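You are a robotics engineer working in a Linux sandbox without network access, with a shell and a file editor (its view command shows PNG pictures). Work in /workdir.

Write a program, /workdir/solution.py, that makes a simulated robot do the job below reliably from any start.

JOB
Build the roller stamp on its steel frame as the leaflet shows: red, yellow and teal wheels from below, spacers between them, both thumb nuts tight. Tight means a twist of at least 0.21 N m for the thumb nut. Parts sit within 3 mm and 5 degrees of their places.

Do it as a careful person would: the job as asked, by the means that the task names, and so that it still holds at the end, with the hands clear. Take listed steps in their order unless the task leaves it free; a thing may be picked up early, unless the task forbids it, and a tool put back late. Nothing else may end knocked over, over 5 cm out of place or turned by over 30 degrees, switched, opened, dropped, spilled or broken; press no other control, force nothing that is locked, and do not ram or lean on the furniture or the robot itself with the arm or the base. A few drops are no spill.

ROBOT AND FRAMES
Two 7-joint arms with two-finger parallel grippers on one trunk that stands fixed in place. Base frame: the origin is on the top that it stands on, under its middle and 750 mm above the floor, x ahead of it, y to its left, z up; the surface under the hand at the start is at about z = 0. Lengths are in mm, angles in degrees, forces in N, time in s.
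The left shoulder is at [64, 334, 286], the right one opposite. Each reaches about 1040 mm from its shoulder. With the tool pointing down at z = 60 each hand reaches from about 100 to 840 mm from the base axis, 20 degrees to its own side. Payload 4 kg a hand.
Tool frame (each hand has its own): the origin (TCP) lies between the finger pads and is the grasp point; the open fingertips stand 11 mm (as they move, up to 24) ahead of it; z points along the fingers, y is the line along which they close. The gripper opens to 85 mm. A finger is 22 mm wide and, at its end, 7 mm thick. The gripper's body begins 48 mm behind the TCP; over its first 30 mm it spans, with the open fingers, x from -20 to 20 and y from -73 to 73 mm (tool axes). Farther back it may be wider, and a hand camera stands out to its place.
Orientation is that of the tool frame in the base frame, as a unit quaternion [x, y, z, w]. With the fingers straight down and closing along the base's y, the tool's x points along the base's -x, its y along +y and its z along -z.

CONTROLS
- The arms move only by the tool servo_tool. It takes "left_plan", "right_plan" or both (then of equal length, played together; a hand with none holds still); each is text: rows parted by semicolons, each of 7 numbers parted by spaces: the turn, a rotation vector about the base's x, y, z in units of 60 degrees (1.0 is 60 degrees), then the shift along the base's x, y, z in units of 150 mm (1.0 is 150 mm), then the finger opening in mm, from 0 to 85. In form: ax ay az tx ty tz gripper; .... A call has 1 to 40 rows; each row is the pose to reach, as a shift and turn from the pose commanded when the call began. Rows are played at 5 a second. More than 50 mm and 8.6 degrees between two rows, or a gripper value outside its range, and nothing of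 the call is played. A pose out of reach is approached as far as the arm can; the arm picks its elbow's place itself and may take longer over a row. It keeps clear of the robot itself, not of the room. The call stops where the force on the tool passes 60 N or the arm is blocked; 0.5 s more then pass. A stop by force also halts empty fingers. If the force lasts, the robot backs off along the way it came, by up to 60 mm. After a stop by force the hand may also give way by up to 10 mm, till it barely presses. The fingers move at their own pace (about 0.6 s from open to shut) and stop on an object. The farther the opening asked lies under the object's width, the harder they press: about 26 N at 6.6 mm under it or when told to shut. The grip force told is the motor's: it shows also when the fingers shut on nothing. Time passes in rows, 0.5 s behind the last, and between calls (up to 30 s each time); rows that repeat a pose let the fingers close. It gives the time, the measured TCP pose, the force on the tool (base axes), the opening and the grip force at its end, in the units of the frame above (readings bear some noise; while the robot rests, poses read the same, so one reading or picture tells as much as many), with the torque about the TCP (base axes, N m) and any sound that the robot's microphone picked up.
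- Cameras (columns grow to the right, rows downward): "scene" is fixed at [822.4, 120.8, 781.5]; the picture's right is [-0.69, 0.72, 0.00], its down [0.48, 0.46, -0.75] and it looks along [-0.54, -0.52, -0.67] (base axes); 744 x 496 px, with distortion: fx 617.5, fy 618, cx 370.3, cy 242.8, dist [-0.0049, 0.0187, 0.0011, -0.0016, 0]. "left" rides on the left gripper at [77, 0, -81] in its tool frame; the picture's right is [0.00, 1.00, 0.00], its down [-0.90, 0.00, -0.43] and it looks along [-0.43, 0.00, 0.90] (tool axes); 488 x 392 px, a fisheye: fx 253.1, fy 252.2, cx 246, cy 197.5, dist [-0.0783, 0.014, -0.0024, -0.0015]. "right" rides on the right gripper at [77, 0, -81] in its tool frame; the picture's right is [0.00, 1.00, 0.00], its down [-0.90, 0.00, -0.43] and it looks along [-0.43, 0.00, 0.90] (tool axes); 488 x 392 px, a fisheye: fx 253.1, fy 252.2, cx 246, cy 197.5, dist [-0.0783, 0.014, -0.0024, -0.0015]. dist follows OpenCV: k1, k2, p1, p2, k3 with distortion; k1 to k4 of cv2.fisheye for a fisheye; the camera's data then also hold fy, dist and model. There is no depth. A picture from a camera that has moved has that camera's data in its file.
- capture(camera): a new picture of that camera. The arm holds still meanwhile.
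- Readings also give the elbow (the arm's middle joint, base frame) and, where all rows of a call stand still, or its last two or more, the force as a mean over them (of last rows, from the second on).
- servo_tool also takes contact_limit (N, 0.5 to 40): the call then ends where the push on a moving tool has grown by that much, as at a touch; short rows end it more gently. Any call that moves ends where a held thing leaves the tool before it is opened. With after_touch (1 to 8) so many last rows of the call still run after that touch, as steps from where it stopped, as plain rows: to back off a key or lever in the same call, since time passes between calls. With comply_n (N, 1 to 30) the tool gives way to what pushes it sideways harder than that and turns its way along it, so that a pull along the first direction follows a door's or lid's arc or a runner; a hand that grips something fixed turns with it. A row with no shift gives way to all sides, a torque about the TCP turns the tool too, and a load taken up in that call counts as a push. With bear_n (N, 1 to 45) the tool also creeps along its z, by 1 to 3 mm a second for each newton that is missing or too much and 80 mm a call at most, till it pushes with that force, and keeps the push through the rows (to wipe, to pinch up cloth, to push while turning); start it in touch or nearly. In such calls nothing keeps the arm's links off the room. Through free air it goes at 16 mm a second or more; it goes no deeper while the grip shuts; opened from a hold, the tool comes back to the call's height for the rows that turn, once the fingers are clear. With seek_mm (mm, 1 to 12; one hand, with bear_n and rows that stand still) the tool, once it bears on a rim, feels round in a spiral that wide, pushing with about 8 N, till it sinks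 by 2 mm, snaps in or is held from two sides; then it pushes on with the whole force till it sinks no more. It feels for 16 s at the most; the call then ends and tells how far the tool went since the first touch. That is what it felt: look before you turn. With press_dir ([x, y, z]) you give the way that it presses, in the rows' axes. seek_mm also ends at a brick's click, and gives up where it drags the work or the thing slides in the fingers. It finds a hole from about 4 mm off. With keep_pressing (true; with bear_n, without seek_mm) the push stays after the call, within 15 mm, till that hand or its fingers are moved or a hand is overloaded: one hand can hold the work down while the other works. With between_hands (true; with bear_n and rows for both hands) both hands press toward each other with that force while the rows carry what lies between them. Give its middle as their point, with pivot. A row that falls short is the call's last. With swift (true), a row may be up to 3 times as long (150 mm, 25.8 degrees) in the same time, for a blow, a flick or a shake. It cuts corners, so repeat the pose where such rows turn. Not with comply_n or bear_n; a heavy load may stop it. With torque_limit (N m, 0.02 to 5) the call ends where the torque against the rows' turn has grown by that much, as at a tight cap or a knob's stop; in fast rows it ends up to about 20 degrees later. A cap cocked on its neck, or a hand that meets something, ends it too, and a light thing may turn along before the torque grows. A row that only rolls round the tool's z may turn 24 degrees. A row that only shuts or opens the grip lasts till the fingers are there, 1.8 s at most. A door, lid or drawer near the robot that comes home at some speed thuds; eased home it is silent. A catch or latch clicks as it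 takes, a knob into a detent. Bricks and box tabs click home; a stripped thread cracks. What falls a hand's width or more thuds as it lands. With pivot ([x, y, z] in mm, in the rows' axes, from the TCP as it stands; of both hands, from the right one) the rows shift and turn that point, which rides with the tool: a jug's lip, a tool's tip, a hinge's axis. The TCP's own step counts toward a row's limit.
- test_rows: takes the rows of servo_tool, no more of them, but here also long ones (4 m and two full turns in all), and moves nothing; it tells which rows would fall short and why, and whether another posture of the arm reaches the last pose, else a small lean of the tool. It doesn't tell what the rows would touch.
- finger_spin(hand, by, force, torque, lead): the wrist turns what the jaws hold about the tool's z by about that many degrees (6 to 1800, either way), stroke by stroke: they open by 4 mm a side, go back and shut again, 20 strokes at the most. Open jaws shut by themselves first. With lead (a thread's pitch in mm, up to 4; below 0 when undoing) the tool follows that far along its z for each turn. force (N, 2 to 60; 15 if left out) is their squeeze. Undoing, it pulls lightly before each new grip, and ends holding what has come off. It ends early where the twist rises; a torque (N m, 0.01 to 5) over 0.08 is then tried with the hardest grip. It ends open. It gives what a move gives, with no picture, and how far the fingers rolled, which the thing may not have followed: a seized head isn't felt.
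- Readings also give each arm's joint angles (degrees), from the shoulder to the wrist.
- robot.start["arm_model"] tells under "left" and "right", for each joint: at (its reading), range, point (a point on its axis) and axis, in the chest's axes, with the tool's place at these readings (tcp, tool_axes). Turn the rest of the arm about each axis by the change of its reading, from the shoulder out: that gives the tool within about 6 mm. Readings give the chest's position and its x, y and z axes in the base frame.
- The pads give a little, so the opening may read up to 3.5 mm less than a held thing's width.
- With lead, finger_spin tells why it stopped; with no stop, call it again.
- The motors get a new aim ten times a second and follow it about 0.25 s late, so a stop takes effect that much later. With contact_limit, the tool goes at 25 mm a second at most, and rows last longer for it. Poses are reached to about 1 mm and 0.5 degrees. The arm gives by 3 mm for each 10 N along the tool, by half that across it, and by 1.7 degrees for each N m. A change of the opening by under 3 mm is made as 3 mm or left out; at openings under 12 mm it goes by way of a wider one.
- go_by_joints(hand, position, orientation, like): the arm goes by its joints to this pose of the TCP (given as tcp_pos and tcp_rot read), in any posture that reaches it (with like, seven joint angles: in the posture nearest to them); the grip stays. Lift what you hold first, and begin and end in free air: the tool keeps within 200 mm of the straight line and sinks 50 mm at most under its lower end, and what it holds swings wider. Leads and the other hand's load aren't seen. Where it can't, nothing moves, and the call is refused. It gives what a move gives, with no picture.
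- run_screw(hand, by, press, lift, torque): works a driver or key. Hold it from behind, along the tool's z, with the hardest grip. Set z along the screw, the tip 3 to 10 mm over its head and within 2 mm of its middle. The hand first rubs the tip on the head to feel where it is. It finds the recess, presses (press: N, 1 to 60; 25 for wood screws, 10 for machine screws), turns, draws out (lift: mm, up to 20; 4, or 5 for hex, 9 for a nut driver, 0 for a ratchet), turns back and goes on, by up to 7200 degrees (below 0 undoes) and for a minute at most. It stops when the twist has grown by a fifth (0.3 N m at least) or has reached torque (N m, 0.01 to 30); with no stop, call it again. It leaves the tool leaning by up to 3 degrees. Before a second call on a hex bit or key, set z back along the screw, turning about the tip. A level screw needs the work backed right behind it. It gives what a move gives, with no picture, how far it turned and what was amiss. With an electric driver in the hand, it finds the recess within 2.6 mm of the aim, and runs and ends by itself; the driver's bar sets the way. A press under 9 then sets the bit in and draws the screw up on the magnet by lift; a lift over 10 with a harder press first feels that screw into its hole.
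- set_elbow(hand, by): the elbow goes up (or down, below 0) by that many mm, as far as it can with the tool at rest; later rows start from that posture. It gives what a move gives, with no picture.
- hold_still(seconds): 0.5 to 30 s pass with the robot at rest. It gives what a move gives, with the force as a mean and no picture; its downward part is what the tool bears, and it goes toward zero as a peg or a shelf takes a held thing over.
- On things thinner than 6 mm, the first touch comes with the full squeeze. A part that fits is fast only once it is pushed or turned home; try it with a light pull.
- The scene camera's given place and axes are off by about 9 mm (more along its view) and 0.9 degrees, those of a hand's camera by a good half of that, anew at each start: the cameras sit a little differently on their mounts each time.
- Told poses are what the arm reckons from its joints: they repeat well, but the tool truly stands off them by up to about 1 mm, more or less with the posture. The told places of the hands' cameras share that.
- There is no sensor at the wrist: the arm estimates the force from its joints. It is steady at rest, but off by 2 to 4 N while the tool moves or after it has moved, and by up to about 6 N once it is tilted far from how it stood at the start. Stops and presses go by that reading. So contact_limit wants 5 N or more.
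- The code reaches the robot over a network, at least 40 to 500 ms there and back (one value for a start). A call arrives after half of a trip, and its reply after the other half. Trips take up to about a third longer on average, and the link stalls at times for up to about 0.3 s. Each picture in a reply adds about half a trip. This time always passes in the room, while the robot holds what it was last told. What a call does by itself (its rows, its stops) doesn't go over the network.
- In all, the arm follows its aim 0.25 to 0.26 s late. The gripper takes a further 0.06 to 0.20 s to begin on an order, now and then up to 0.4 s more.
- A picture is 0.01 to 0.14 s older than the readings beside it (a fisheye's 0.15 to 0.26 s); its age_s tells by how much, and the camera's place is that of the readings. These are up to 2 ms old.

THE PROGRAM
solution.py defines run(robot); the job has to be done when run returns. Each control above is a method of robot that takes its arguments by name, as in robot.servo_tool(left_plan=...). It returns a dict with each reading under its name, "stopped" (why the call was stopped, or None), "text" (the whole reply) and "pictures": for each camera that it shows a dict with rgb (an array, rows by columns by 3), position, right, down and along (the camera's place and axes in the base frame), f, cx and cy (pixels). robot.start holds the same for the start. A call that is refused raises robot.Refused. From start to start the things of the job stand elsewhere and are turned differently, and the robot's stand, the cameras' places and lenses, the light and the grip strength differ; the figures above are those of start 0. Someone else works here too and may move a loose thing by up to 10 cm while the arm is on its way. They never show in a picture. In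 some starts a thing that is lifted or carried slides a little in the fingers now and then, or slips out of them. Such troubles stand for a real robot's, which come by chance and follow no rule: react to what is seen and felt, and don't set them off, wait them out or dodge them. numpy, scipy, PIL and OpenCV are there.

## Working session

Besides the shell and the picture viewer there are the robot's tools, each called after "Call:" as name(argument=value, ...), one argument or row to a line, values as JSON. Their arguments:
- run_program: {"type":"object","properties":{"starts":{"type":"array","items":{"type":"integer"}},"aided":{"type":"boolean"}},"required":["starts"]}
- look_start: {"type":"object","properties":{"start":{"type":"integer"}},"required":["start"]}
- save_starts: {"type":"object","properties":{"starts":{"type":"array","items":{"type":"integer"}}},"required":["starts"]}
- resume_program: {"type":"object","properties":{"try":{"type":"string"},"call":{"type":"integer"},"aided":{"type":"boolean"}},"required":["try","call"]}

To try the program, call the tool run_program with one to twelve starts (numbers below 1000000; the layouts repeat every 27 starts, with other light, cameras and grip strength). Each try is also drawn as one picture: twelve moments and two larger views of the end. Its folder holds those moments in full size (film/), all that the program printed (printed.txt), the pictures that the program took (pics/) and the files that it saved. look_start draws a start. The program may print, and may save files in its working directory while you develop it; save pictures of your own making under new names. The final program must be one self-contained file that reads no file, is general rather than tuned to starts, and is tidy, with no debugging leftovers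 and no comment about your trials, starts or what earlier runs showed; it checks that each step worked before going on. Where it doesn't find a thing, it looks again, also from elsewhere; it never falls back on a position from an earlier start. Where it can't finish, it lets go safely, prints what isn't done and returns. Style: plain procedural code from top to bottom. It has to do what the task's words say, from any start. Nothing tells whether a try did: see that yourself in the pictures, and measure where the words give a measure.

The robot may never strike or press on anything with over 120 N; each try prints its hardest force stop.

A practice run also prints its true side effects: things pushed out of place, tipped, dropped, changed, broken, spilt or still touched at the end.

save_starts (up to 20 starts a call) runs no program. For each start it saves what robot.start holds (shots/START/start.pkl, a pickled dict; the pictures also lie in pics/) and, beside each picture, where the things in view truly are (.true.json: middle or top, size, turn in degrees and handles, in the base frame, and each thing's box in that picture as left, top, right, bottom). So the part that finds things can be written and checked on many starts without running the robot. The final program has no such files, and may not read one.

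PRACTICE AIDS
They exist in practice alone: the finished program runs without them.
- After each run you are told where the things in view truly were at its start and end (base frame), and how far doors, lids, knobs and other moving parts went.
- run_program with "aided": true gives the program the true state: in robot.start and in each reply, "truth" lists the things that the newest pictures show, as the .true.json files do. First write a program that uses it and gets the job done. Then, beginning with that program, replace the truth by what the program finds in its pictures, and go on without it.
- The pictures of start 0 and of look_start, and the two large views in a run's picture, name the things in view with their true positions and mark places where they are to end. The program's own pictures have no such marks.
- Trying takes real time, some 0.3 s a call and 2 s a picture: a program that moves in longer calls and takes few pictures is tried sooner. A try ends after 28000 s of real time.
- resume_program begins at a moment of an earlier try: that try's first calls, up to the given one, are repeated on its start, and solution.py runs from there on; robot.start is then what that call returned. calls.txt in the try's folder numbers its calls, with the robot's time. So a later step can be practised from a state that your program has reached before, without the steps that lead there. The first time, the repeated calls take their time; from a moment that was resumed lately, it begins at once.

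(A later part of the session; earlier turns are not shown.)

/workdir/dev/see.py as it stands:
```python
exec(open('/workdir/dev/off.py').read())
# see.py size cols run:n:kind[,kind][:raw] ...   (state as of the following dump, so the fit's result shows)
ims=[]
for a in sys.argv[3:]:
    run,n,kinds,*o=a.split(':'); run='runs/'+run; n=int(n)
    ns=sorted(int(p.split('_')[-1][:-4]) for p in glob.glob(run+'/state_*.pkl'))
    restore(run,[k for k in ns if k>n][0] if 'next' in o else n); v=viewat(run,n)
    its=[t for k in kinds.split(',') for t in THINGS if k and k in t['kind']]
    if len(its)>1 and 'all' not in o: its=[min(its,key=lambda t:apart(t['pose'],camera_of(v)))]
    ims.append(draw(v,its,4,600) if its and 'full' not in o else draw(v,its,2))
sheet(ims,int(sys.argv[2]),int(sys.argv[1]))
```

Call:
run_program(
  starts=[27,31,37,45,46,47,48,49,50,51],
  aided=true,
)

```text
start 27: the program ran to its end; ended at 177 s after 115 calls; force stops 0; side effects: none; picture: runs/026_start27/film.png
truly, at the start (base frame, mm): roller frame middle [168.0, -327.0, 39.0], turned 84.0 degrees; red pattern wheel middle [224.0, -563.0, 14.0], turned -7.0 degrees; yellow pattern wheel middle [150.0, -674.0, 14.0], turned 68.0 degrees; teal pattern wheel middle [238.0, -662.0, 14.0], turned 18.0 degrees; spacer middle [327.0, -668.0, 13.0], turned -82.0 degrees; spacer middle [319.0, -607.0, 13.0], turned -82.0 degrees; ink roller middle [329.0, -562.0, 35.0], turned 26.0 degrees; roller handle middle [257.0, -232.0, 27.0], turned -97.0 degrees; cheek plate middle [145.0, -95.0, 20.0], turned 92.0 degrees; thumb nut middle [315.0, -128.0, 15.0], turned -88.0 degrees; thumb nut middle [318.0, -29.0, 15.0], turned 2.0 degrees; blue pattern wheel middle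 [137.0, -575.0, 14.0], turned 18.0 degrees; leaflet middle [-63.0, -690.0, 133.0], turned 84.0 degrees; wheel board middle [231.0, -613.0, 4.0], turned 98.0 degrees; handle board middle [225.0, -91.0, 9.0], turned 92.0 degrees
truly, at the end (base frame, mm): roller frame middle [324.0, -344.0, 39.0], turned 80.0 degrees; red pattern wheel middle [224.0, -563.0, 14.0], turned -7.0 degrees; yellow pattern wheel middle [150.0, -674.0, 14.0], turned 68.0 degrees; teal pattern wheel middle [238.0, -662.0, 14.0], turned 18.0 degrees; spacer middle [327.0, -668.0, 13.0], turned -82.0 degrees; spacer middle [319.0, -607.0, 13.0], turned -82.0 degrees; ink roller middle [329.0, -562.0, 35.0], turned 26.0 degrees; roller handle middle [258.0, -232.0, 27.0], turned -97.0 degrees; cheek plate middle [145.0, -95.0, 20.0], turned 92.0 degrees; thumb nut middle [315.0, -128.0, 15.0], turned -88.0 degrees; thumb nut middle [318.0, -29.0, 15.0], turned 2.0 degrees; wheel board middle [231.0, -613.0, 4.0], turned 98.0 degrees; blue pattern wheel middle [137.0, -575.0, 14.0], turned 18.0 degrees; round printing block middle [160.0, 430.0, 23.0], turned -90.0 degrees; green fabric ink bottle middle [92.0, 425.0, 31.0], turned 80.0 degrees; napkin middle [159.0, 188.0, 20.0], its own corners [[187.0, 268.0, 0.0], [286.0, 162.0, 0.0], [122.0, 57.0, 0.0], [19.0, 144.0, 0.0]], 36% lying open
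Trying again: a part slipped out of the fingers
Giving up, as it keeps going wrong. Not done: put on the red wheel, put on the spacer, put on the yellow wheel, put on the spacer, put on the teal wheel, put on the ink roller, put on the handle, put on the cheek plate, put on the thumb nut, put on the thumb nut, tighten the thumb nuts
The hands could not be taken away: the right arm fell short of its aim

start 31: the program ran to its end; ended at 551 s after 311 calls; force stops 0; side effects: none; picture: runs/026_start31/film.png
truly, at the start (base frame, mm): roller frame middle [160.0, -346.0, 39.0], turned 87.0 degrees; red pattern wheel middle [229.0, -588.0, 14.0], turned 1.0 degrees; yellow pattern wheel middle [164.0, -690.0, 14.0], turned 123.0 degrees; teal pattern wheel middle [257.0, -684.0, 14.0], turned 26.0 degrees; spacer middle [338.0, -661.0, 13.0], turned 75.0 degrees; spacer middle [329.0, -618.0, 13.0], turned -74.0 degrees; ink roller middle [317.0, -563.0, 35.0], turned 141.0 degrees; roller handle middle [260.0, -118.0, 35.0], turned 74.0 degrees; cheek plate middle [179.0, -94.0, 20.0], turned 74.0 degrees; thumb nut middle [329.0, -179.0, 15.0], turned -106.0 degrees; thumb nut middle [351.0, -102.0, 15.0], turned -106.0 degrees; wheel board middle [243.0, -636.0, 4.0], turned 106.0 degrees; blue pattern wheel middle [144.0, -613.0, 14.0], turned 26.0 degrees; handle board middle [255.0, -116.0, 9.0], turned 74.0 degrees; leaflet middle [-127.0, -693.0, 133.0], turned 98.0 degrees
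truly, at the end (base frame, mm): roller frame middle [325.0, -370.0, 39.0], turned 90.0 degrees; red pattern wheel middle [325.0, -424.0, 11.0], turned 106.0 degrees; yellow pattern wheel middle [164.0, -690.0, 14.0], turned 123.0 degrees; teal pattern wheel middle [257.0, -684.0, 14.0], turned 26.0 degrees; spacer middle [338.0, -661.0, 13.0], turned 75.0 degrees; spacer middle [329.0, -618.0, 13.0], turned -74.0 degrees; ink roller middle [317.0, -563.0, 35.0], turned 141.0 degrees; roller handle middle [260.0, -118.0, 35.0], turned 74.0 degrees; cheek plate middle [179.0, -94.0, 20.0], turned 74.0 degrees; thumb nut middle [329.0, -179.0, 15.0], turned -106.0 degrees; thumb nut middle [351.0, -102.0, 15.0], turned -106.0 degrees; wheel board middle [243.0, -636.0, 4.0], turned 106.0 degrees; blue pattern wheel middle [144.0, -613.0, 14.0], turned 26.0 degrees; round printing block middle [160.0, 430.0, 23.0], turned -90.0 degrees; green fabric ink bottle middle [92.0, 425.0, 31.0], turned 80.0 degrees; napkin middle [159.0, 188.0, 20.0], its own corners [[187.0, 268.0, 0.0], [286.0, 162.0, 0.0], [122.0, 57.0, 0.0], [19.0, 144.0, 0.0]], 36% lying open
Trying again: the red wheel is not to be seen on its post
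Trying again: the red wheel is not to be seen where it was
Trying again: the red wheel is not to be seen where it was
Trying again: the red wheel is not to be seen where it was
Trying again: the red wheel is not to be seen where it was
Trying again: the red wheel is not to be seen where it was
Trying again: the red wheel is not to be seen where it was
Trying again: the red wheel is not to be seen where it was
Trying again: the red wheel is not to be seen where it was
Trying again: the red wheel is not to be seen where it was
Trying again: the red wheel is not to be seen where it was
Trying again: the red wheel is not to be seen where it was
Trying again: the red wheel is not to be seen where it was
Trying again: the red wheel is not to be seen where it was
Giving up, as it keeps going wrong. Not done: put on the red wheel, put on the spacer, put on the yellow wheel, put on the spacer, put on the teal wheel, put on the ink roller, put on the handle, put on the cheek plate, put on the thumb nut, put on the thumb nut, tighten the thumb nuts

start 37: the program ran to its end; ended at 655 s after 336 calls; force stops 0; side effects: none; picture: runs/026_start37/film.png
truly, at the start (base frame, mm): roller frame middle [216.0, -358.0, 39.0], turned 79.0 degrees; red pattern wheel middle [292.0, -513.0, 14.0], turned -48.0 degrees; yellow pattern wheel middle [190.0, -620.0, 14.0], turned 62.0 degrees; teal pattern wheel middle [278.0, -617.0, 14.0], turned 12.0 degrees; spacer middle [366.0, -631.0, 13.0], turned -88.0 degrees; spacer middle [364.0, -569.0, 13.0], turned -88.0 degrees; ink roller middle [361.0, -501.0, 35.0], turned -88.0 degrees; roller handle middle [235.0, -174.0, 35.0], turned 91.0 degrees; cheek plate middle [174.0, -120.0, 20.0], turned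 90.0 degrees; thumb nut middle [361.0, -172.0, 15.0], turned -115.0 degrees; thumb nut middle [349.0, -95.0, 15.0], turned -162.0 degrees; wheel board middle [276.0, -567.0, 4.0], turned 92.0 degrees; blue pattern wheel middle [186.0, -520.0, 14.0], turned 12.0 degrees; handle board middle [254.0, -121.0, 9.0], turned 90.0 degrees
truly, at the end (base frame, mm): roller frame middle [325.0, -365.0, 39.0], turned 90.0 degrees; red pattern wheel middle [326.0, -419.0, 11.0], turned 164.0 degrees; yellow pattern wheel middle [190.0, -620.0, 14.0], turned 62.0 degrees; teal pattern wheel middle [278.0, -617.0, 14.0], turned 12.0 degrees; spacer middle [366.0, -631.0, 13.0], turned -88.0 degrees; spacer middle [364.0, -569.0, 13.0], turned -88.0 degrees; ink roller middle [361.0, -501.0, 35.0], turned -88.0 degrees; roller handle middle [235.0, -174.0, 35.0], turned 91.0 degrees; cheek plate middle [174.0, -120.0, 20.0], turned 90.0 degrees; thumb nut middle [361.0, -172.0, 15.0], turned -115.0 degrees; thumb nut middle [349.0, -95.0, 15.0], turned -162.0 degrees; ink dauber middle [367.0, 430.0, 26.0], turned -90.0 degrees; square printing block middle [300.0, 425.0, 23.0], turned -86.0 degrees; violet fabric ink bottle middle [230.0, 428.0, 31.0], turned 80.0 degrees; wheel board middle [276.0, -567.0, 4.0], turned 92.0 degrees; blue pattern wheel middle [186.0, -520.0, 14.0], turned 12.0 degrees
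Trying again: the red wheel is not to be seen on its post
Trying again: the red wheel is not to be seen where it was
Trying again: the red wheel is not to be seen where it was
Trying again: the red wheel is not to be seen where it was
Trying again: the red wheel is not to be seen where it was
Trying again: the hand met something on its way to the red wheel
Trying again: the hand met something on its way to the red wheel
Trying again: the hand met something on its way to the red wheel
Trying again: the red wheel is not to be seen where it was
Trying again: the red wheel is not to be seen where it was
Trying again: the red wheel is not to be seen where it was
Trying again: the red wheel is not to be seen where it was
Trying again: the red wheel is not to be seen where it was
Trying again: the red wheel is not to be seen where it was
Giving up, as it keeps going wrong. Not done: put on the red wheel, put on the spacer, put on the yellow wheel, put on the spacer, put on the teal wheel, put on the ink roller, put on the handle, put on the cheek plate, put on the thumb nut, put on the thumb nut, tighten the thumb nuts

start 45: the program ran to its end; ended at 698 s after 364 calls; force stops 0; side effects: none; picture: runs/026_start45/film.png
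truly, at the start (base frame, mm): roller frame middle [212.0, -355.0, 39.0], turned 79.0 degrees; red pattern wheel middle [250.0, -606.0, 14.0], turned -4.0 degrees; yellow pattern wheel middle [184.0, -722.0, 14.0], turned 71.0 degrees; teal pattern wheel middle [270.0, -718.0, 14.0], turned -95.0 degrees; spacer middle [360.0, -705.0, 13.0], turned -79.0 degrees; spacer middle [348.0, -644.0, 13.0], turned -79.0 degrees; ink roller middle [316.0, -568.0, 35.0], turned -24.0 degrees; roller handle middle [332.0, -202.0, 35.0], turned 23.0 degrees; cheek plate middle [162.0, -139.0, 20.0], turned 103.0 degrees; thumb nut middle [335.0, -139.0, 15.0], turned -77.0 degrees; thumb nut middle [316.0, -61.0, 15.0], turned -77.0 degrees; blue pattern wheel middle [164.0, -624.0, 14.0], turned 21.0 degrees; wheel board middle [260.0, -655.0, 4.0], turned 101.0 degrees; leaflet middle [-127.0, -677.0, 133.0], turned 92.0 degrees; handle board middle [240.0, -120.0, 9.0], turned 103.0 degrees
truly, at the end (base frame, mm): roller frame middle [326.0, -346.0, 39.0], turned 89.0 degrees; red pattern wheel middle [325.0, -399.0, 11.0], turned 96.0 degrees; yellow pattern wheel middle [184.0, -722.0, 14.0], turned 71.0 degrees; teal pattern wheel middle [270.0, -718.0, 14.0], turned -95.0 degrees; spacer middle [360.0, -705.0, 13.0], turned -79.0 degrees; spacer middle [348.0, -644.0, 13.0], turned -79.0 degrees; ink roller middle [316.0, -568.0, 35.0], turned -24.0 degrees; roller handle middle [214.0, -475.0, 14.0], turned 151.0 degrees; cheek plate middle [162.0, -139.0, 20.0], turned 103.0 degrees; thumb nut middle [335.0, -139.0, 15.0], turned -77.0 degrees; thumb nut middle [316.0, -61.0, 15.0], turned -77.0 degrees; wheel board middle [260.0, -655.0, 4.0], turned 101.0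 degrees; blue pattern wheel middle [164.0, -624.0, 14.0], turned 21.0 degrees; round printing block middle [160.0, 430.0, 23.0], turned -90.0 degrees; green fabric ink bottle middle [92.0, 425.0, 31.0], turned 80.0 degrees; napkin middle [159.0, 188.0, 20.0], its own corners [[187.0, 268.0, 0.0], [286.0, 162.0, 0.0], [122.0, 57.0, 0.0], [19.0, 144.0, 0.0]], 36% lying open
Trying again: a part slipped out of the fingers
Trying again: the red wheel is not to be seen where it was
Trying again: the red wheel is not to be seen on its post
Trying again: the red wheel is not to be seen where it was
Trying again: the hand met something on its way to the red wheel
Trying again: the hand met something on its way to the red wheel
Trying again: the red wheel is not to be seen where it was
Trying again: the hand met something on its way to the red wheel
Trying again: the hand met something on its way to the red wheel
Trying again: the hand met something on its way to the red wheel
Trying again: the red wheel is not to be seen where it was
Trying again: the hand met something on its way to the red wheel
Giving up, as it keeps going wrong. Not done: put on the red wheel, put on the spacer, put on the yellow wheel, put on the spacer, put on the teal wheel, put on the ink roller, put on the handle, put on the cheek plate, put on the thumb nut, put on the thumb nut, tighten the thumb nuts

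start 46: the program ran to its end; ended at 567 s after 356 calls; force stops 0; side effects: none; picture: runs/026_start46/film.png
truly, at the start (base frame, mm): roller frame middle [220.0, -349.0, 39.0], turned 96.0 degrees; red pattern wheel middle [242.0, -577.0, 14.0], turned -9.0 degrees; yellow pattern wheel middle [112.0, -654.0, 14.0], turned 45.0 degrees; teal pattern wheel middle [197.0, -677.0, 14.0], turned -5.0 degrees; spacer middle [263.0, -719.0, 13.0], turned 25.0 degrees; spacer middle [294.0, -656.0, 13.0], turned -105.0 degrees; ink roller middle [311.0, -590.0, 35.0], turned -105.0 degrees; roller handle middle [218.0, -66.0, 35.0], turned 80.0 degrees; cheek plate middle [145.0, -89.0, 20.0], turned 80.0 degrees; thumb nut middle [303.0, -158.0, 15.0], turned -100.0 degrees; thumb nut middle [317.0, -80.0, 15.0], turned -100.0 degrees; leaflet middle [-106.0, -665.0, 133.0], turned 94.0 degrees; blue pattern wheel middle [137.0, -558.0, 14.0], turned -5.0 degrees; handle board middle [223.0, -104.0, 9.0], turned 80.0 degrees; wheel board middle [210.0, -628.0, 4.0], turned 75.0 degrees
truly, at the end (base frame, mm): roller frame middle [326.0, -349.0, 39.0], turned 90.0 degrees; red pattern wheel middle [326.0, -403.0, 11.0], turned 25.0 degrees; yellow pattern wheel middle [112.0, -654.0, 14.0], turned 45.0 degrees; teal pattern wheel middle [197.0, -677.0, 14.0], turned -5.0 degrees; spacer middle [263.0, -719.0, 13.0], turned 25.0 degrees; spacer middle [294.0, -656.0, 13.0], turned -105.0 degrees; ink roller middle [284.0, -604.0, 35.0], turned -105.0 degrees; roller handle middle [218.0, -66.0, 35.0], turned 80.0 degrees; cheek plate middle [145.0, -89.0, 20.0], turned 80.0 degrees; thumb nut middle [303.0, -158.0, 15.0], turned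 -100.0 degrees; thumb nut middle [317.0, -80.0, 15.0], turned -100.0 degrees; wheel board middle [210.0, -628.0, 4.0], turned 75.0 degrees; blue pattern wheel middle [137.0, -558.0, 14.0], turned -5.0 degrees; napkin middle [159.0, 188.0, 20.0], its own corners [[187.0, 268.0, 0.0], [286.0, 162.0, 0.0], [122.0, 57.0, 0.0], [19.0, 144.0, 0.0]], 36% lying open; leaflet middle [-106.0, -665.0, 133.0], turned 94.0 degrees
Trying again: a part slipped out of the fingers
Trying again: a part slipped out of the fingers
Trying again: the red wheel is not to be seen where it was
Trying again: the red wheel is not to be seen on its post
Trying again: the red wheel is not to be seen on its post
Trying again: the red wheel is not to be seen where it was
Trying again: the red wheel is not to be seen where it was
Trying again: the red wheel is not to be seen where it was
Trying again: the red wheel is not to be seen where it was
Trying again: the red wheel is not to be seen where it was
Trying again: the red wheel is not to be seen where it was
Trying again: the red wheel is not to be seen where it was
Giving up, as it keeps going wrong. Not done: put on the red wheel, put on the spacer, put on the yellow wheel, put on the spacer, put on the teal wheel, put on the ink roller, put on the handle, put on the cheek plate, put on the thumb nut, put on the thumb nut, tighten the thumb nuts

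start 47: the program ran to its end; ended at 574 s after 314 calls; force stops 0; side effects: none; picture: runs/026_start47/film.png
truly, at the start (base frame, mm): roller frame middle [204.0, -368.0, 39.0], turned 96.0 degrees; red pattern wheel middle [197.0, -578.0, 14.0], turned -8.0 degrees; yellow pattern wheel middle [138.0, -701.0, 14.0], turned 10.0 degrees; teal pattern wheel middle [208.0, -677.0, 14.0], turned 17.0 degrees; spacer middle [298.0, -685.0, 13.0], turned -83.0 degrees; spacer middle [296.0, -641.0, 13.0], turned 58.0 degrees; ink roller middle [283.0, -556.0, 35.0], turned -83.0 degrees; roller handle middle [239.0, -116.0, 35.0], turned 102.0 degrees; cheek plate middle [156.0, -133.0, 20.0], turned 102.0 degrees; thumb nut middle [328.0, -136.0, 15.0], turned -78.0 degrees; thumb nut middle [325.0, -46.0, 15.0], turned 168.0 degrees; wheel board middle [203.0, -627.0, 4.0], turned 97.0 degrees; blue pattern wheel middle [110.0, -588.0, 14.0], turned 17.0 degrees; leaflet middle [-112.0, -695.0, 133.0], turned 75.0 degrees; handle board middle [234.0, -116.0, 9.0], turned 102.0 degrees
truly, at the end (base frame, mm): roller frame middle [325.0, -357.0, 39.0], turned 90.0 degrees; red pattern wheel middle [325.0, -411.0, 11.0], turned 83.0 degrees; yellow pattern wheel middle [138.0, -701.0, 14.0], turned 10.0 degrees; teal pattern wheel middle [208.0, -677.0, 14.0], turned 17.0 degrees; spacer middle [298.0, -685.0, 13.0], turned -83.0 degrees; spacer middle [296.0, -641.0, 13.0], turned 58.0 degrees; ink roller middle [283.0, -556.0, 35.0], turned -83.0 degrees; roller handle middle [239.0, -116.0, 35.0], turned 102.0 degrees; cheek plate middle [156.0, -133.0, 20.0], turned 102.0 degrees; thumb nut middle [328.0, -136.0, 15.0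], turned -78.0 degrees; thumb nut middle [325.0, -46.0, 15.0], turned 168.0 degrees; wheel board middle [203.0, -627.0, 4.0], turned 97.0 degrees; blue pattern wheel middle [110.0, -588.0, 14.0], turned 17.0 degrees; napkin middle [159.0, 188.0, 20.0], its own corners [[187.0, 268.0, 0.0], [286.0, 162.0, 0.0], [122.0, 57.0, 0.0], [19.0, 144.0, 0.0]], 36% lying open; leaflet middle [-112.0, -695.0, 133.0], turned 75.0 degrees
Trying again: the red wheel is not to be seen on its post
Trying again: the red wheel is not to be seen where it was
Trying again: the red wheel is not to be seen where it was
Trying again: the red wheel is not to be seen where it was
Trying again: the hand met something on its way to the red wheel
Trying again: the red wheel is not to be seen where it was
Trying again: the red wheel is not to be seen where it was
Trying again: the hand met something on its way to the red wheel
Trying again: the red wheel is not to be seen where it was
Trying again: the red wheel is not to be seen where it was
Trying again: the hand met something on its way to the red wheel
Trying again: the red wheel is not to be seen where it was
Trying again: the red wheel is not to be seen where it was
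Giving up, as it keeps going wrong. Not done: put on the red wheel, put on the spacer, put on the yellow wheel, put on the spacer, put on the teal wheel, put on the ink roller, put on the handle, put on the cheek plate, put on the thumb nut, put on the thumb nut, tighten the thumb nuts

start 48: the program ran to its end; ended at 762 s after 370 calls; force stops 0; side effects: none; picture: runs/026_start48/film.png
truly, at the start (base frame, mm): roller frame middle [205.0, -375.0, 39.0], turned 108.0 degrees; red pattern wheel middle [178.0, -613.0, 14.0], turned 3.0 degrees; yellow pattern wheel middle [126.0, -735.0, 14.0], turned 78.0 degrees; teal pattern wheel middle [209.0, -708.0, 14.0], turned 28.0 degrees; spacer middle [298.0, -698.0, 13.0], turned -72.0 degrees; spacer middle [282.0, -651.0, 13.0], turned -135.0 degrees; ink roller middle [258.0, -574.0, 35.0], turned -72.0 degrees; roller handle middle [319.0, -243.0, 14.0], turned -176.0 degrees; cheek plate middle [139.0, -113.0, 20.0], turned 97.0 degrees; thumb nut middle [311.0, -132.0, 15.0], turned -83.0 degrees; thumb nut middle [285.0, -55.0, 15.0], turned -25.0 degrees; blue pattern wheel middle [95.0, -640.0, 14.0], turned 28.0 degrees; wheel board middle [194.0, -660.0, 4.0], turned 108.0 degrees; leaflet middle [-141.0, -609.0, 133.0], turned 86.0 degrees; handle board middle [219.0, -103.0, 9.0], turned 97.0 degrees
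truly, at the end (base frame, mm): roller frame middle [326.0, -343.0, 39.0], turned 90.0 degrees; red pattern wheel middle [326.0, -396.0, 11.0], turned -57.0 degrees; yellow pattern wheel middle [126.0, -735.0, 14.0], turned 78.0 degrees; teal pattern wheel middle [209.0, -708.0, 14.0], turned 28.0 degrees; spacer middle [298.0, -698.0, 13.0], turned -72.0 degrees; spacer middle [282.0, -651.0, 13.0], turned -135.0 degrees; ink roller middle [258.0, -574.0, 35.0], turned -72.0 degrees; roller handle middle [221.0, -102.0, 22.0], turned -90.0 degrees; cheek plate middle [139.0, -113.0, 20.0], turned 97.0 degrees; thumb nut middle [311.0, -132.0, 15.0], turned -83.0 degrees; thumb nut middle [285.0, -55.0, 15.0], turned -25.0 degrees; ink dauber middle [367.0, 430.0, 26.0], turned -90.0 degrees; square printing block middle [300.0, 425.0, 23.0], turned -86.0 degrees; wheel board middle [194.0, -660.0, 4.0], turned 108.0 degrees; violet fabric ink bottle middle [230.0, 428.0, 31.0], turned 80.0 degrees; blue pattern wheel middle [95.0, -640.0, 14.0], turned 28.0 degrees
Trying again: the red wheel is not to be seen where it was
Trying again: the red wheel is not to be seen where it was
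Trying again: the red wheel is not to be seen where it was
Trying again: the red wheel is not to be seen where it was
Trying again: the hand met something on its way to the red wheel
Trying again: the hand met something on its way to the red wheel
Trying again: the hand met something on its way to the red wheel
Trying again: the hand met something on its way to the red wheel
Trying again: the red wheel is not to be seen where it was
Trying again: the hand met something on its way to the red wheel
Trying again: the hand met something on its way to the red wheel
Trying again: the hand met something on its way to the red wheel
Trying again: the hand met something on its way to the red wheel
Giving up, as it keeps going wrong. Not done: put on the red wheel, put on the spacer, put on the yellow wheel, put on the spacer, put on the teal wheel, put on the ink roller, put on the handle, put on the cheek plate, put on the thumb nut, put on the thumb nut, tighten the thumb nuts

start 49: the program ran to its end; ended at 609 s after 322 calls; force stops 0; side effects: none; picture: runs/026_start49/film.png
truly, at the start (base frame, mm): roller frame middle [197.0, -348.0, 39.0], turned 83.0 degrees; red pattern wheel middle [185.0, -543.0, 14.0], turned 63.0 degrees; yellow pattern wheel middle [98.0, -629.0, 14.0], turned 58.0 degrees; teal pattern wheel middle [176.0, -646.0, 14.0], turned -95.0 degrees; spacer middle [274.0, -653.0, 13.0], turned -92.0 degrees; spacer middle [276.0, -592.0, 13.0], turned -92.0 degrees; ink roller middle [278.0, -524.0, 35.0], turned -92.0 degrees; roller handle middle [185.0, -185.0, 35.0], turned 94.0 degrees; cheek plate middle [128.0, -142.0, 20.0], turned 88.0 degrees; thumb nut middle [274.0, -194.0, 15.0], turned -73.0 degrees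; thumb nut middle [297.0, -108.0, 15.0], turned -92.0 degrees; leaflet middle [-136.0, -670.0, 133.0], turned 82.0 degrees; blue pattern wheel middle [102.0, -530.0, 14.0], turned 8.0 degrees; wheel board middle [188.0, -582.0, 4.0], turned 88.0 degrees; handle board middle [208.0, -145.0, 9.0], turned 88.0 degrees
truly, at the end (base frame, mm): roller frame middle [326.0, -343.0, 39.0], turned 80.0 degrees; red pattern wheel middle [368.0, -543.0, 6.0], turned 3.0 degrees; yellow pattern wheel middle [98.0, -629.0, 14.0], turned 58.0 degrees; teal pattern wheel middle [176.0, -646.0, 14.0], turned -95.0 degrees; spacer middle [274.0, -653.0, 13.0], turned -92.0 degrees; spacer middle [276.0, -592.0, 13.0], turned -92.0 degrees; ink roller middle [278.0, -524.0, 35.0], turned -92.0 degrees; roller handle middle [185.0, -185.0, 35.0], turned 94.0 degrees; cheek plate middle [128.0, -142.0, 20.0], turned 88.0 degrees; thumb nut middle [274.0, -194.0, 15.0], turned -73.0 degrees; thumb nut middle [297.0, -108.0, 15.0], turned -92.0 degrees; wheel board middle [188.0, -582.0, 4.0], turned 88.0 degrees; blue pattern wheel middle [102.0, -530.0, 14.0], turned 8.0 degrees; napkin middle [159.0, 188.0, 20.0], its own corners [[187.0, 268.0, 0.0], [286.0, 162.0, 0.0], [122.0, 57.0, 0.0], [19.0, 144.0, 0.0]], 36% lying open; leaflet middle [-136.0, -670.0, 133.0], turned 82.0 degrees
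Trying again: the red wheel is not to be seen on its post
Trying again: the red wheel is not to be seen where it was
Trying again: the hand met something on its way to the red wheel
Trying again: the hand met something on its way to the red wheel
Trying again: the hand met something on its way to the red wheel
Trying again: the red wheel is not to be seen where it was
Trying again: the red wheel is not to be seen where it was
Trying again: the hand met something on its way to the red wheel
Trying again: the red wheel is not to be seen where it was
Trying again: the hand met something on its way to the red wheel
Giving up, as it keeps going wrong. Not done: put on the red wheel, put on the spacer, put on the yellow wheel, put on the spacer, put on the teal wheel, put on the ink roller, put on the handle, put on the cheek plate, put on the thumb nut, put on the thumb nut, tighten the thumb nuts

start 50: the program ran to its end; ended at 621 s after 339 calls; force stops 0; side effects: none; picture: runs/026_start50/film.png
truly, at the start (base frame, mm): roller frame middle [243.0, -344.0, 39.0], turned 74.0 degrees; red pattern wheel middle [209.0, -584.0, 14.0], turned -6.0 degrees; yellow pattern wheel middle [138.0, -697.0, 14.0], turned 69.0 degrees; teal pattern wheel middle [225.0, -683.0, 14.0], turned 19.0 degrees; spacer middle [310.0, -666.0, 13.0], turned 80.0 degrees; spacer middle [305.0, -626.0, 13.0], turned -81.0 degrees; ink roller middle [294.0, -558.0, 35.0], turned -81.0 degrees; roller handle middle [244.0, -174.0, 35.0], turned 74.0 degrees; cheek plate middle [168.0, -81.0, 20.0], turned 75.0 degrees; thumb nut middle [320.0, -164.0, 15.0], turned -105.0 degrees; thumb nut middle [340.0, -87.0, 15.0], turned -105.0 degrees; blue pattern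 wheel middle [122.0, -599.0, 14.0], turned 19.0 degrees; wheel board middle [217.0, -634.0, 4.0], turned 99.0 degrees; leaflet middle [-142.0, -654.0, 133.0], turned 84.0 degrees; handle board middle [245.0, -102.0, 9.0], turned 75.0 degrees
truly, at the end (base frame, mm): roller frame middle [328.0, -357.0, 39.0], turned 90.0 degrees; red pattern wheel middle [327.0, -411.0, 11.0], turned -166.0 degrees; yellow pattern wheel middle [138.0, -697.0, 14.0], turned 69.0 degrees; teal pattern wheel middle [225.0, -683.0, 14.0], turned 19.0 degrees; spacer middle [310.0, -666.0, 13.0], turned 80.0 degrees; spacer middle [305.0, -626.0, 13.0], turned -81.0 degrees; ink roller middle [294.0, -558.0, 35.0], turned -81.0 degrees; roller handle middle [244.0, -174.0, 35.0], turned 74.0 degrees; cheek plate middle [168.0, -81.0, 20.0], turned 75.0 degrees; thumb nut middle [320.0, -164.0, 15.0], turned -105.0 degrees; thumb nut middle [340.0, -87.0, 15.0], turned -105.0 degrees; wheel board middle [217.0, -634.0, 4.0], turned 99.0 degrees; blue pattern wheel middle [122.0, -599.0, 14.0], turned 19.0 degrees; napkin middle [159.0, 188.0, 20.0], its own corners [[187.0, 268.0, 0.0], [286.0, 162.0, 0.0], [122.0, 57.0, 0.0], [19.0, 144.0, 0.0]], 36% lying open; leaflet middle [-142.0, -654.0, 133.0], turned 84.0 degrees
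Trying again: a part slipped out of the fingers
Trying again: the hand met something on its way to the red wheel
Trying again: the red wheel is not to be seen where it was
Trying again: the red wheel is not to be seen where it was
Trying again: the red wheel is not to be seen where it was
Trying again: the red wheel is not to be seen where it was
Trying again: the red wheel is not to be seen where it was
Trying again: the hand met something on its way to the red wheel
Trying again: the hand met something on its way to the red wheel
Trying again: the hand met something on its way to the red wheel
Trying again: the hand met something on its way to the red wheel
Trying again: the hand met something on its way to the red wheel
Trying again: the hand met something on its way to the red wheel
Giving up, as it keeps going wrong. Not done: put on the red wheel, put on the spacer, put on the yellow wheel, put on the spacer, put on the teal wheel, put on the ink roller, put on the handle, put on the cheek plate, put on the thumb nut, put on the thumb nut, tighten the thumb nuts

start 51: the program ran to its end; ended at 690 s after 361 calls; force stops 0; side effects: none; picture: runs/026_start51/film.png
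truly, at the start (base frame, mm): roller frame middle [220.0, -377.0, 39.0], turned 72.0 degrees; red pattern wheel middle [267.0, -579.0, 14.0], turned -37.0 degrees; yellow pattern wheel middle [148.0, -639.0, 14.0], turned 38.0 degrees; teal pattern wheel middle [230.0, -672.0, 14.0], turned -12.0 degrees; spacer middle [304.0, -722.0, 13.0], turned -112.0 degrees; spacer middle [325.0, -652.0, 13.0], turned 162.0 degrees; ink roller middle [353.0, -602.0, 35.0], turned -112.0 degrees; roller handle middle [232.0, -107.0, 35.0], turned -87.0 degrees; cheek plate middle [176.0, -112.0, 20.0], turned 91.0 degrees; thumb nut middle [331.0, -161.0, 15.0], turned 57.0 degrees; thumb nut middle [326.0, -50.0, 15.0], turned -12.0 degrees; wheel board middle [248.0, -626.0, 4.0], turned 68.0 degrees; blue pattern wheel middle [186.0, -546.0, 14.0], turned -12.0 degrees; leaflet middle [-96.0, -637.0, 133.0], turned 81.0 degrees; handle board middle [256.0, -110.0, 9.0], turned 91.0 degrees
truly, at the end (base frame, mm): roller frame middle [326.0, -349.0, 39.0], turned 90.0 degrees; red pattern wheel middle [326.0, -403.0, 11.0], turned -126.0 degrees; yellow pattern wheel middle [148.0, -639.0, 14.0], turned 38.0 degrees; teal pattern wheel middle [230.0, -672.0, 14.0], turned -12.0 degrees; spacer middle [304.0, -722.0, 13.0], turned -112.0 degrees; spacer middle [325.0, -652.0, 13.0], turned 162.0 degrees; ink roller middle [353.0, -602.0, 35.0], turned -112.0 degrees; roller handle middle [232.0, -107.0, 35.0], turned -87.0 degrees; cheek plate middle [176.0, -112.0, 20.0], turned 91.0 degrees; thumb nut middle [331.0, -161.0, 15.0], turned 57.0 degrees; thumb nut middle [326.0, -50.0, 15.0], turned -12.0 degrees; wheel board middle [248.0, -626.0, 4.0], turned 68.0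 degrees; blue pattern wheel middle [186.0, -546.0, 14.0], turned -12.0 degrees; leaflet middle [-96.0, -637.0, 133.0], turned 81.0 degrees; napkin middle [159.0, 188.0, 20.0], its own corners [[187.0, 268.0, 0.0], [286.0, 162.0, 0.0], [122.0, 57.0, 0.0], [19.0, 144.0, 0.0]], 36% lying open
Trying again: the hand met something on its way to the frame
Trying again: the red wheel is not to be seen on its post
Trying again: the red wheel is not to be seen where it was
Trying again: the red wheel is not to be seen where it was
Trying again: the red wheel is not to be seen where it was
Trying again: the red wheel is not to be seen where it was
Trying again: the red wheel is not to be seen where it was
Trying again: the hand met something on its way to the red wheel
Trying again: the red wheel is not to be seen where it was
Trying again: the hand met something on its way to the red wheel
Trying again: the hand met something on its way to the red wheel
Trying again: the hand met something on its way to the red wheel
Trying again: the hand met something on its way to the red wheel
Trying again: the hand met something on its way to the red wheel
Giving up, as it keeps going wrong. Not done: put on the red wheel, put on the spacer, put on the yellow wheel, put on the spacer, put on the teal wheel, put on the ink roller, put on the handle, put on the cheek plate, put on the thumb nut, put on the thumb nut, tighten the thumb nuts
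```

```bash
cd /workdir; dev/lg 026_start47 60 100 160 | grep -v firm | head -16; echo; dev/lg 026_start27 40 200 190 | head -24;  python3 dev/see.py 500 3 $(grep capture runs/026_start47/calls.txt | awk '$1>66 && $1<100{printf "026_start47:%s:red:full:next ",$1}' | cut -d' ' -f1-3)
```

```text
 63 122 took True 51.6 [0.9 0.6 0.4]
 65 126 grip True [0. -0.3 0. ] [0. 0. 0.] ERR [1.1 -0.4 -0.2]
 67 128 grip True [0.1 -0.1 0. ] [-0. 0. 0.] ERR [0.2 -0.9 -0.1]
 67 128 follow True 2 frame [325.5 -357.5 -0. ] yaw 90.1 q 0.75 m 0.62 n 648 ERR [0.5 -0.5 -0. ] dyaw 0.1
 73 138 worked 1 -0.3
 73 138 thread True [325.6 -411.4 14.7] seat [325.6 -411.5 11. ]
 77 141 follow False 2 frame [325.5 -357.5 -0. ] yaw 90.1 q 0.75 m 0.62 n 648 ERR [0.5 -0.5 -0. ] dyaw 0.1
 77 141 PRINT Trying again: the red wheel is not to be seen on its post
 77 141 AROUND [326. -412. 115.]
 84 155 missing []
 84 155 TAKE red wheel right cost 1.32 grip 0.00 w 52 pick [-17. 277. 51. -0. 11. 253.] place [15. 274. 50. 0. 10. 105.] at [325. -258. 11.]
 89 161 follow True 1 red wheel [324.5 -408.7 6. ] yaw 90.1 q 0.57 m 0.52 n 170 ERR [-0.5 2.3 -5. ]
 89 161 took False 70.5 
 89 161 TAKE red wheel right cost 1.46 grip 0.67 w 52 pick [-27. 297. 42. 29. 18. 215.] place [20. 324. 47. -10. 26. 164.] at [325. -258. 11.]
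 94 164 follow True 1 red wheel [324.5 -408.4 6. ] yaw 90.1 q 0.53 m 0.48 n 172 ERR [-0.5 2.6 -5. ]
 96 169 follow False 1 red wheel [324.5 -408.4 6. ] yaw 90.1 q 0.53 m 0.48 n 172 ERR [-0.5 2.6 -5. ]

 40 81 AROUND [172. -331. 142.]
 61 120 SURVEY missing [] [0.69, 0.62] [[-1.4, 5.8, 8.1, 0.6, 0.2, 0.1], [-0.5, -2.2, -5.8, 0.4, -0.2, -0.7]]
 61 120 handle [262.6 -193.4 36.8] yaw -97.1 tilt 14.7 q 0.73 m 0.61 n 1303 LEANS
 61 120 missing []
 61 120 SITE [325. -343. 0.] 80
 61 120 TAKE frame right cost 4.00 grip 2.00 w 8 pick [-6. 272. 52. 1. 40. 180.] place [-7. 428. 52. 2. 60. 182.] at [325. -343. 0.]
 66 132 follow True 1 frame [169.8 -326.5 0. ] yaw 83.0 q 0.76 m 0.64 n 464 ERR [0.8 0.5 0. ]
 71 136 follow True 1 frame [169.8 -326.8 0. ] yaw 83.1 q 0.75 m 0.63 n 464 ERR [0.8 0.2 0. ] dyaw 0.1
 78 145 took True 8.0 [-0.5 -0.1 0.2]
 78 145 PUT right [325. -343. 0.] 80
 80 147 firm 0.36 m 0.64 / 0.61
 80 147 grip True [-0.2 -0. -0. ] [0. 0. -0.] ERR [0.1 0.3 -0.2] dyaw 0.1
 86 155 follow True 2 frame [324.7 -343.6 0. ] yaw 80.2 q 0.79 m 0.66 n 891 ERR [0.7 0.4 0. ] dyaw 0.2
 86 155 SITE [325. -343. 0.] 80
 86 155 slow work_at 12
 86 155 ==== WORK add_part (('red wheel', -54.0, 11, 78),)
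 86 155 TAKE red wheel right cost 1.46 grip 0.67 w 52 pick [-44. 296. 50. -32. 19. 137.] place [-3. 280. 47. -34. 17. 145.] at [316. -397. 11.]
 88 158 UNREACHABLE right [227. -562. 32.] [-44. 296. 50. -32. 19. 137.]
 88 158 took False 70.7 
 88 158 TAKE red wheel right cost 1.46 grip 0.67 w 52 pick [-45. 309. 50. -24. 22. 143.] place [-3. 280. 47. -34. 17. 145.] at [316. -397. 11.]
 90 159 UNREACHABLE right [227. -562. 32.] [-45. 309. 50. -24. 22. 143.]
 90 159 took False 70.7 
 90 159 TAKE red wheel right cost 1.46 grip 0.67 w 52 pick [-47. 321. 50. -18. 24. 150.] place [-3. 280. 47. -34. 17. 145.] at [316. -397. 11.]
 92 160 UNREACHABLE right [227. -563. 32.] [-47. 321. 50. -18. 24. 150.]
```

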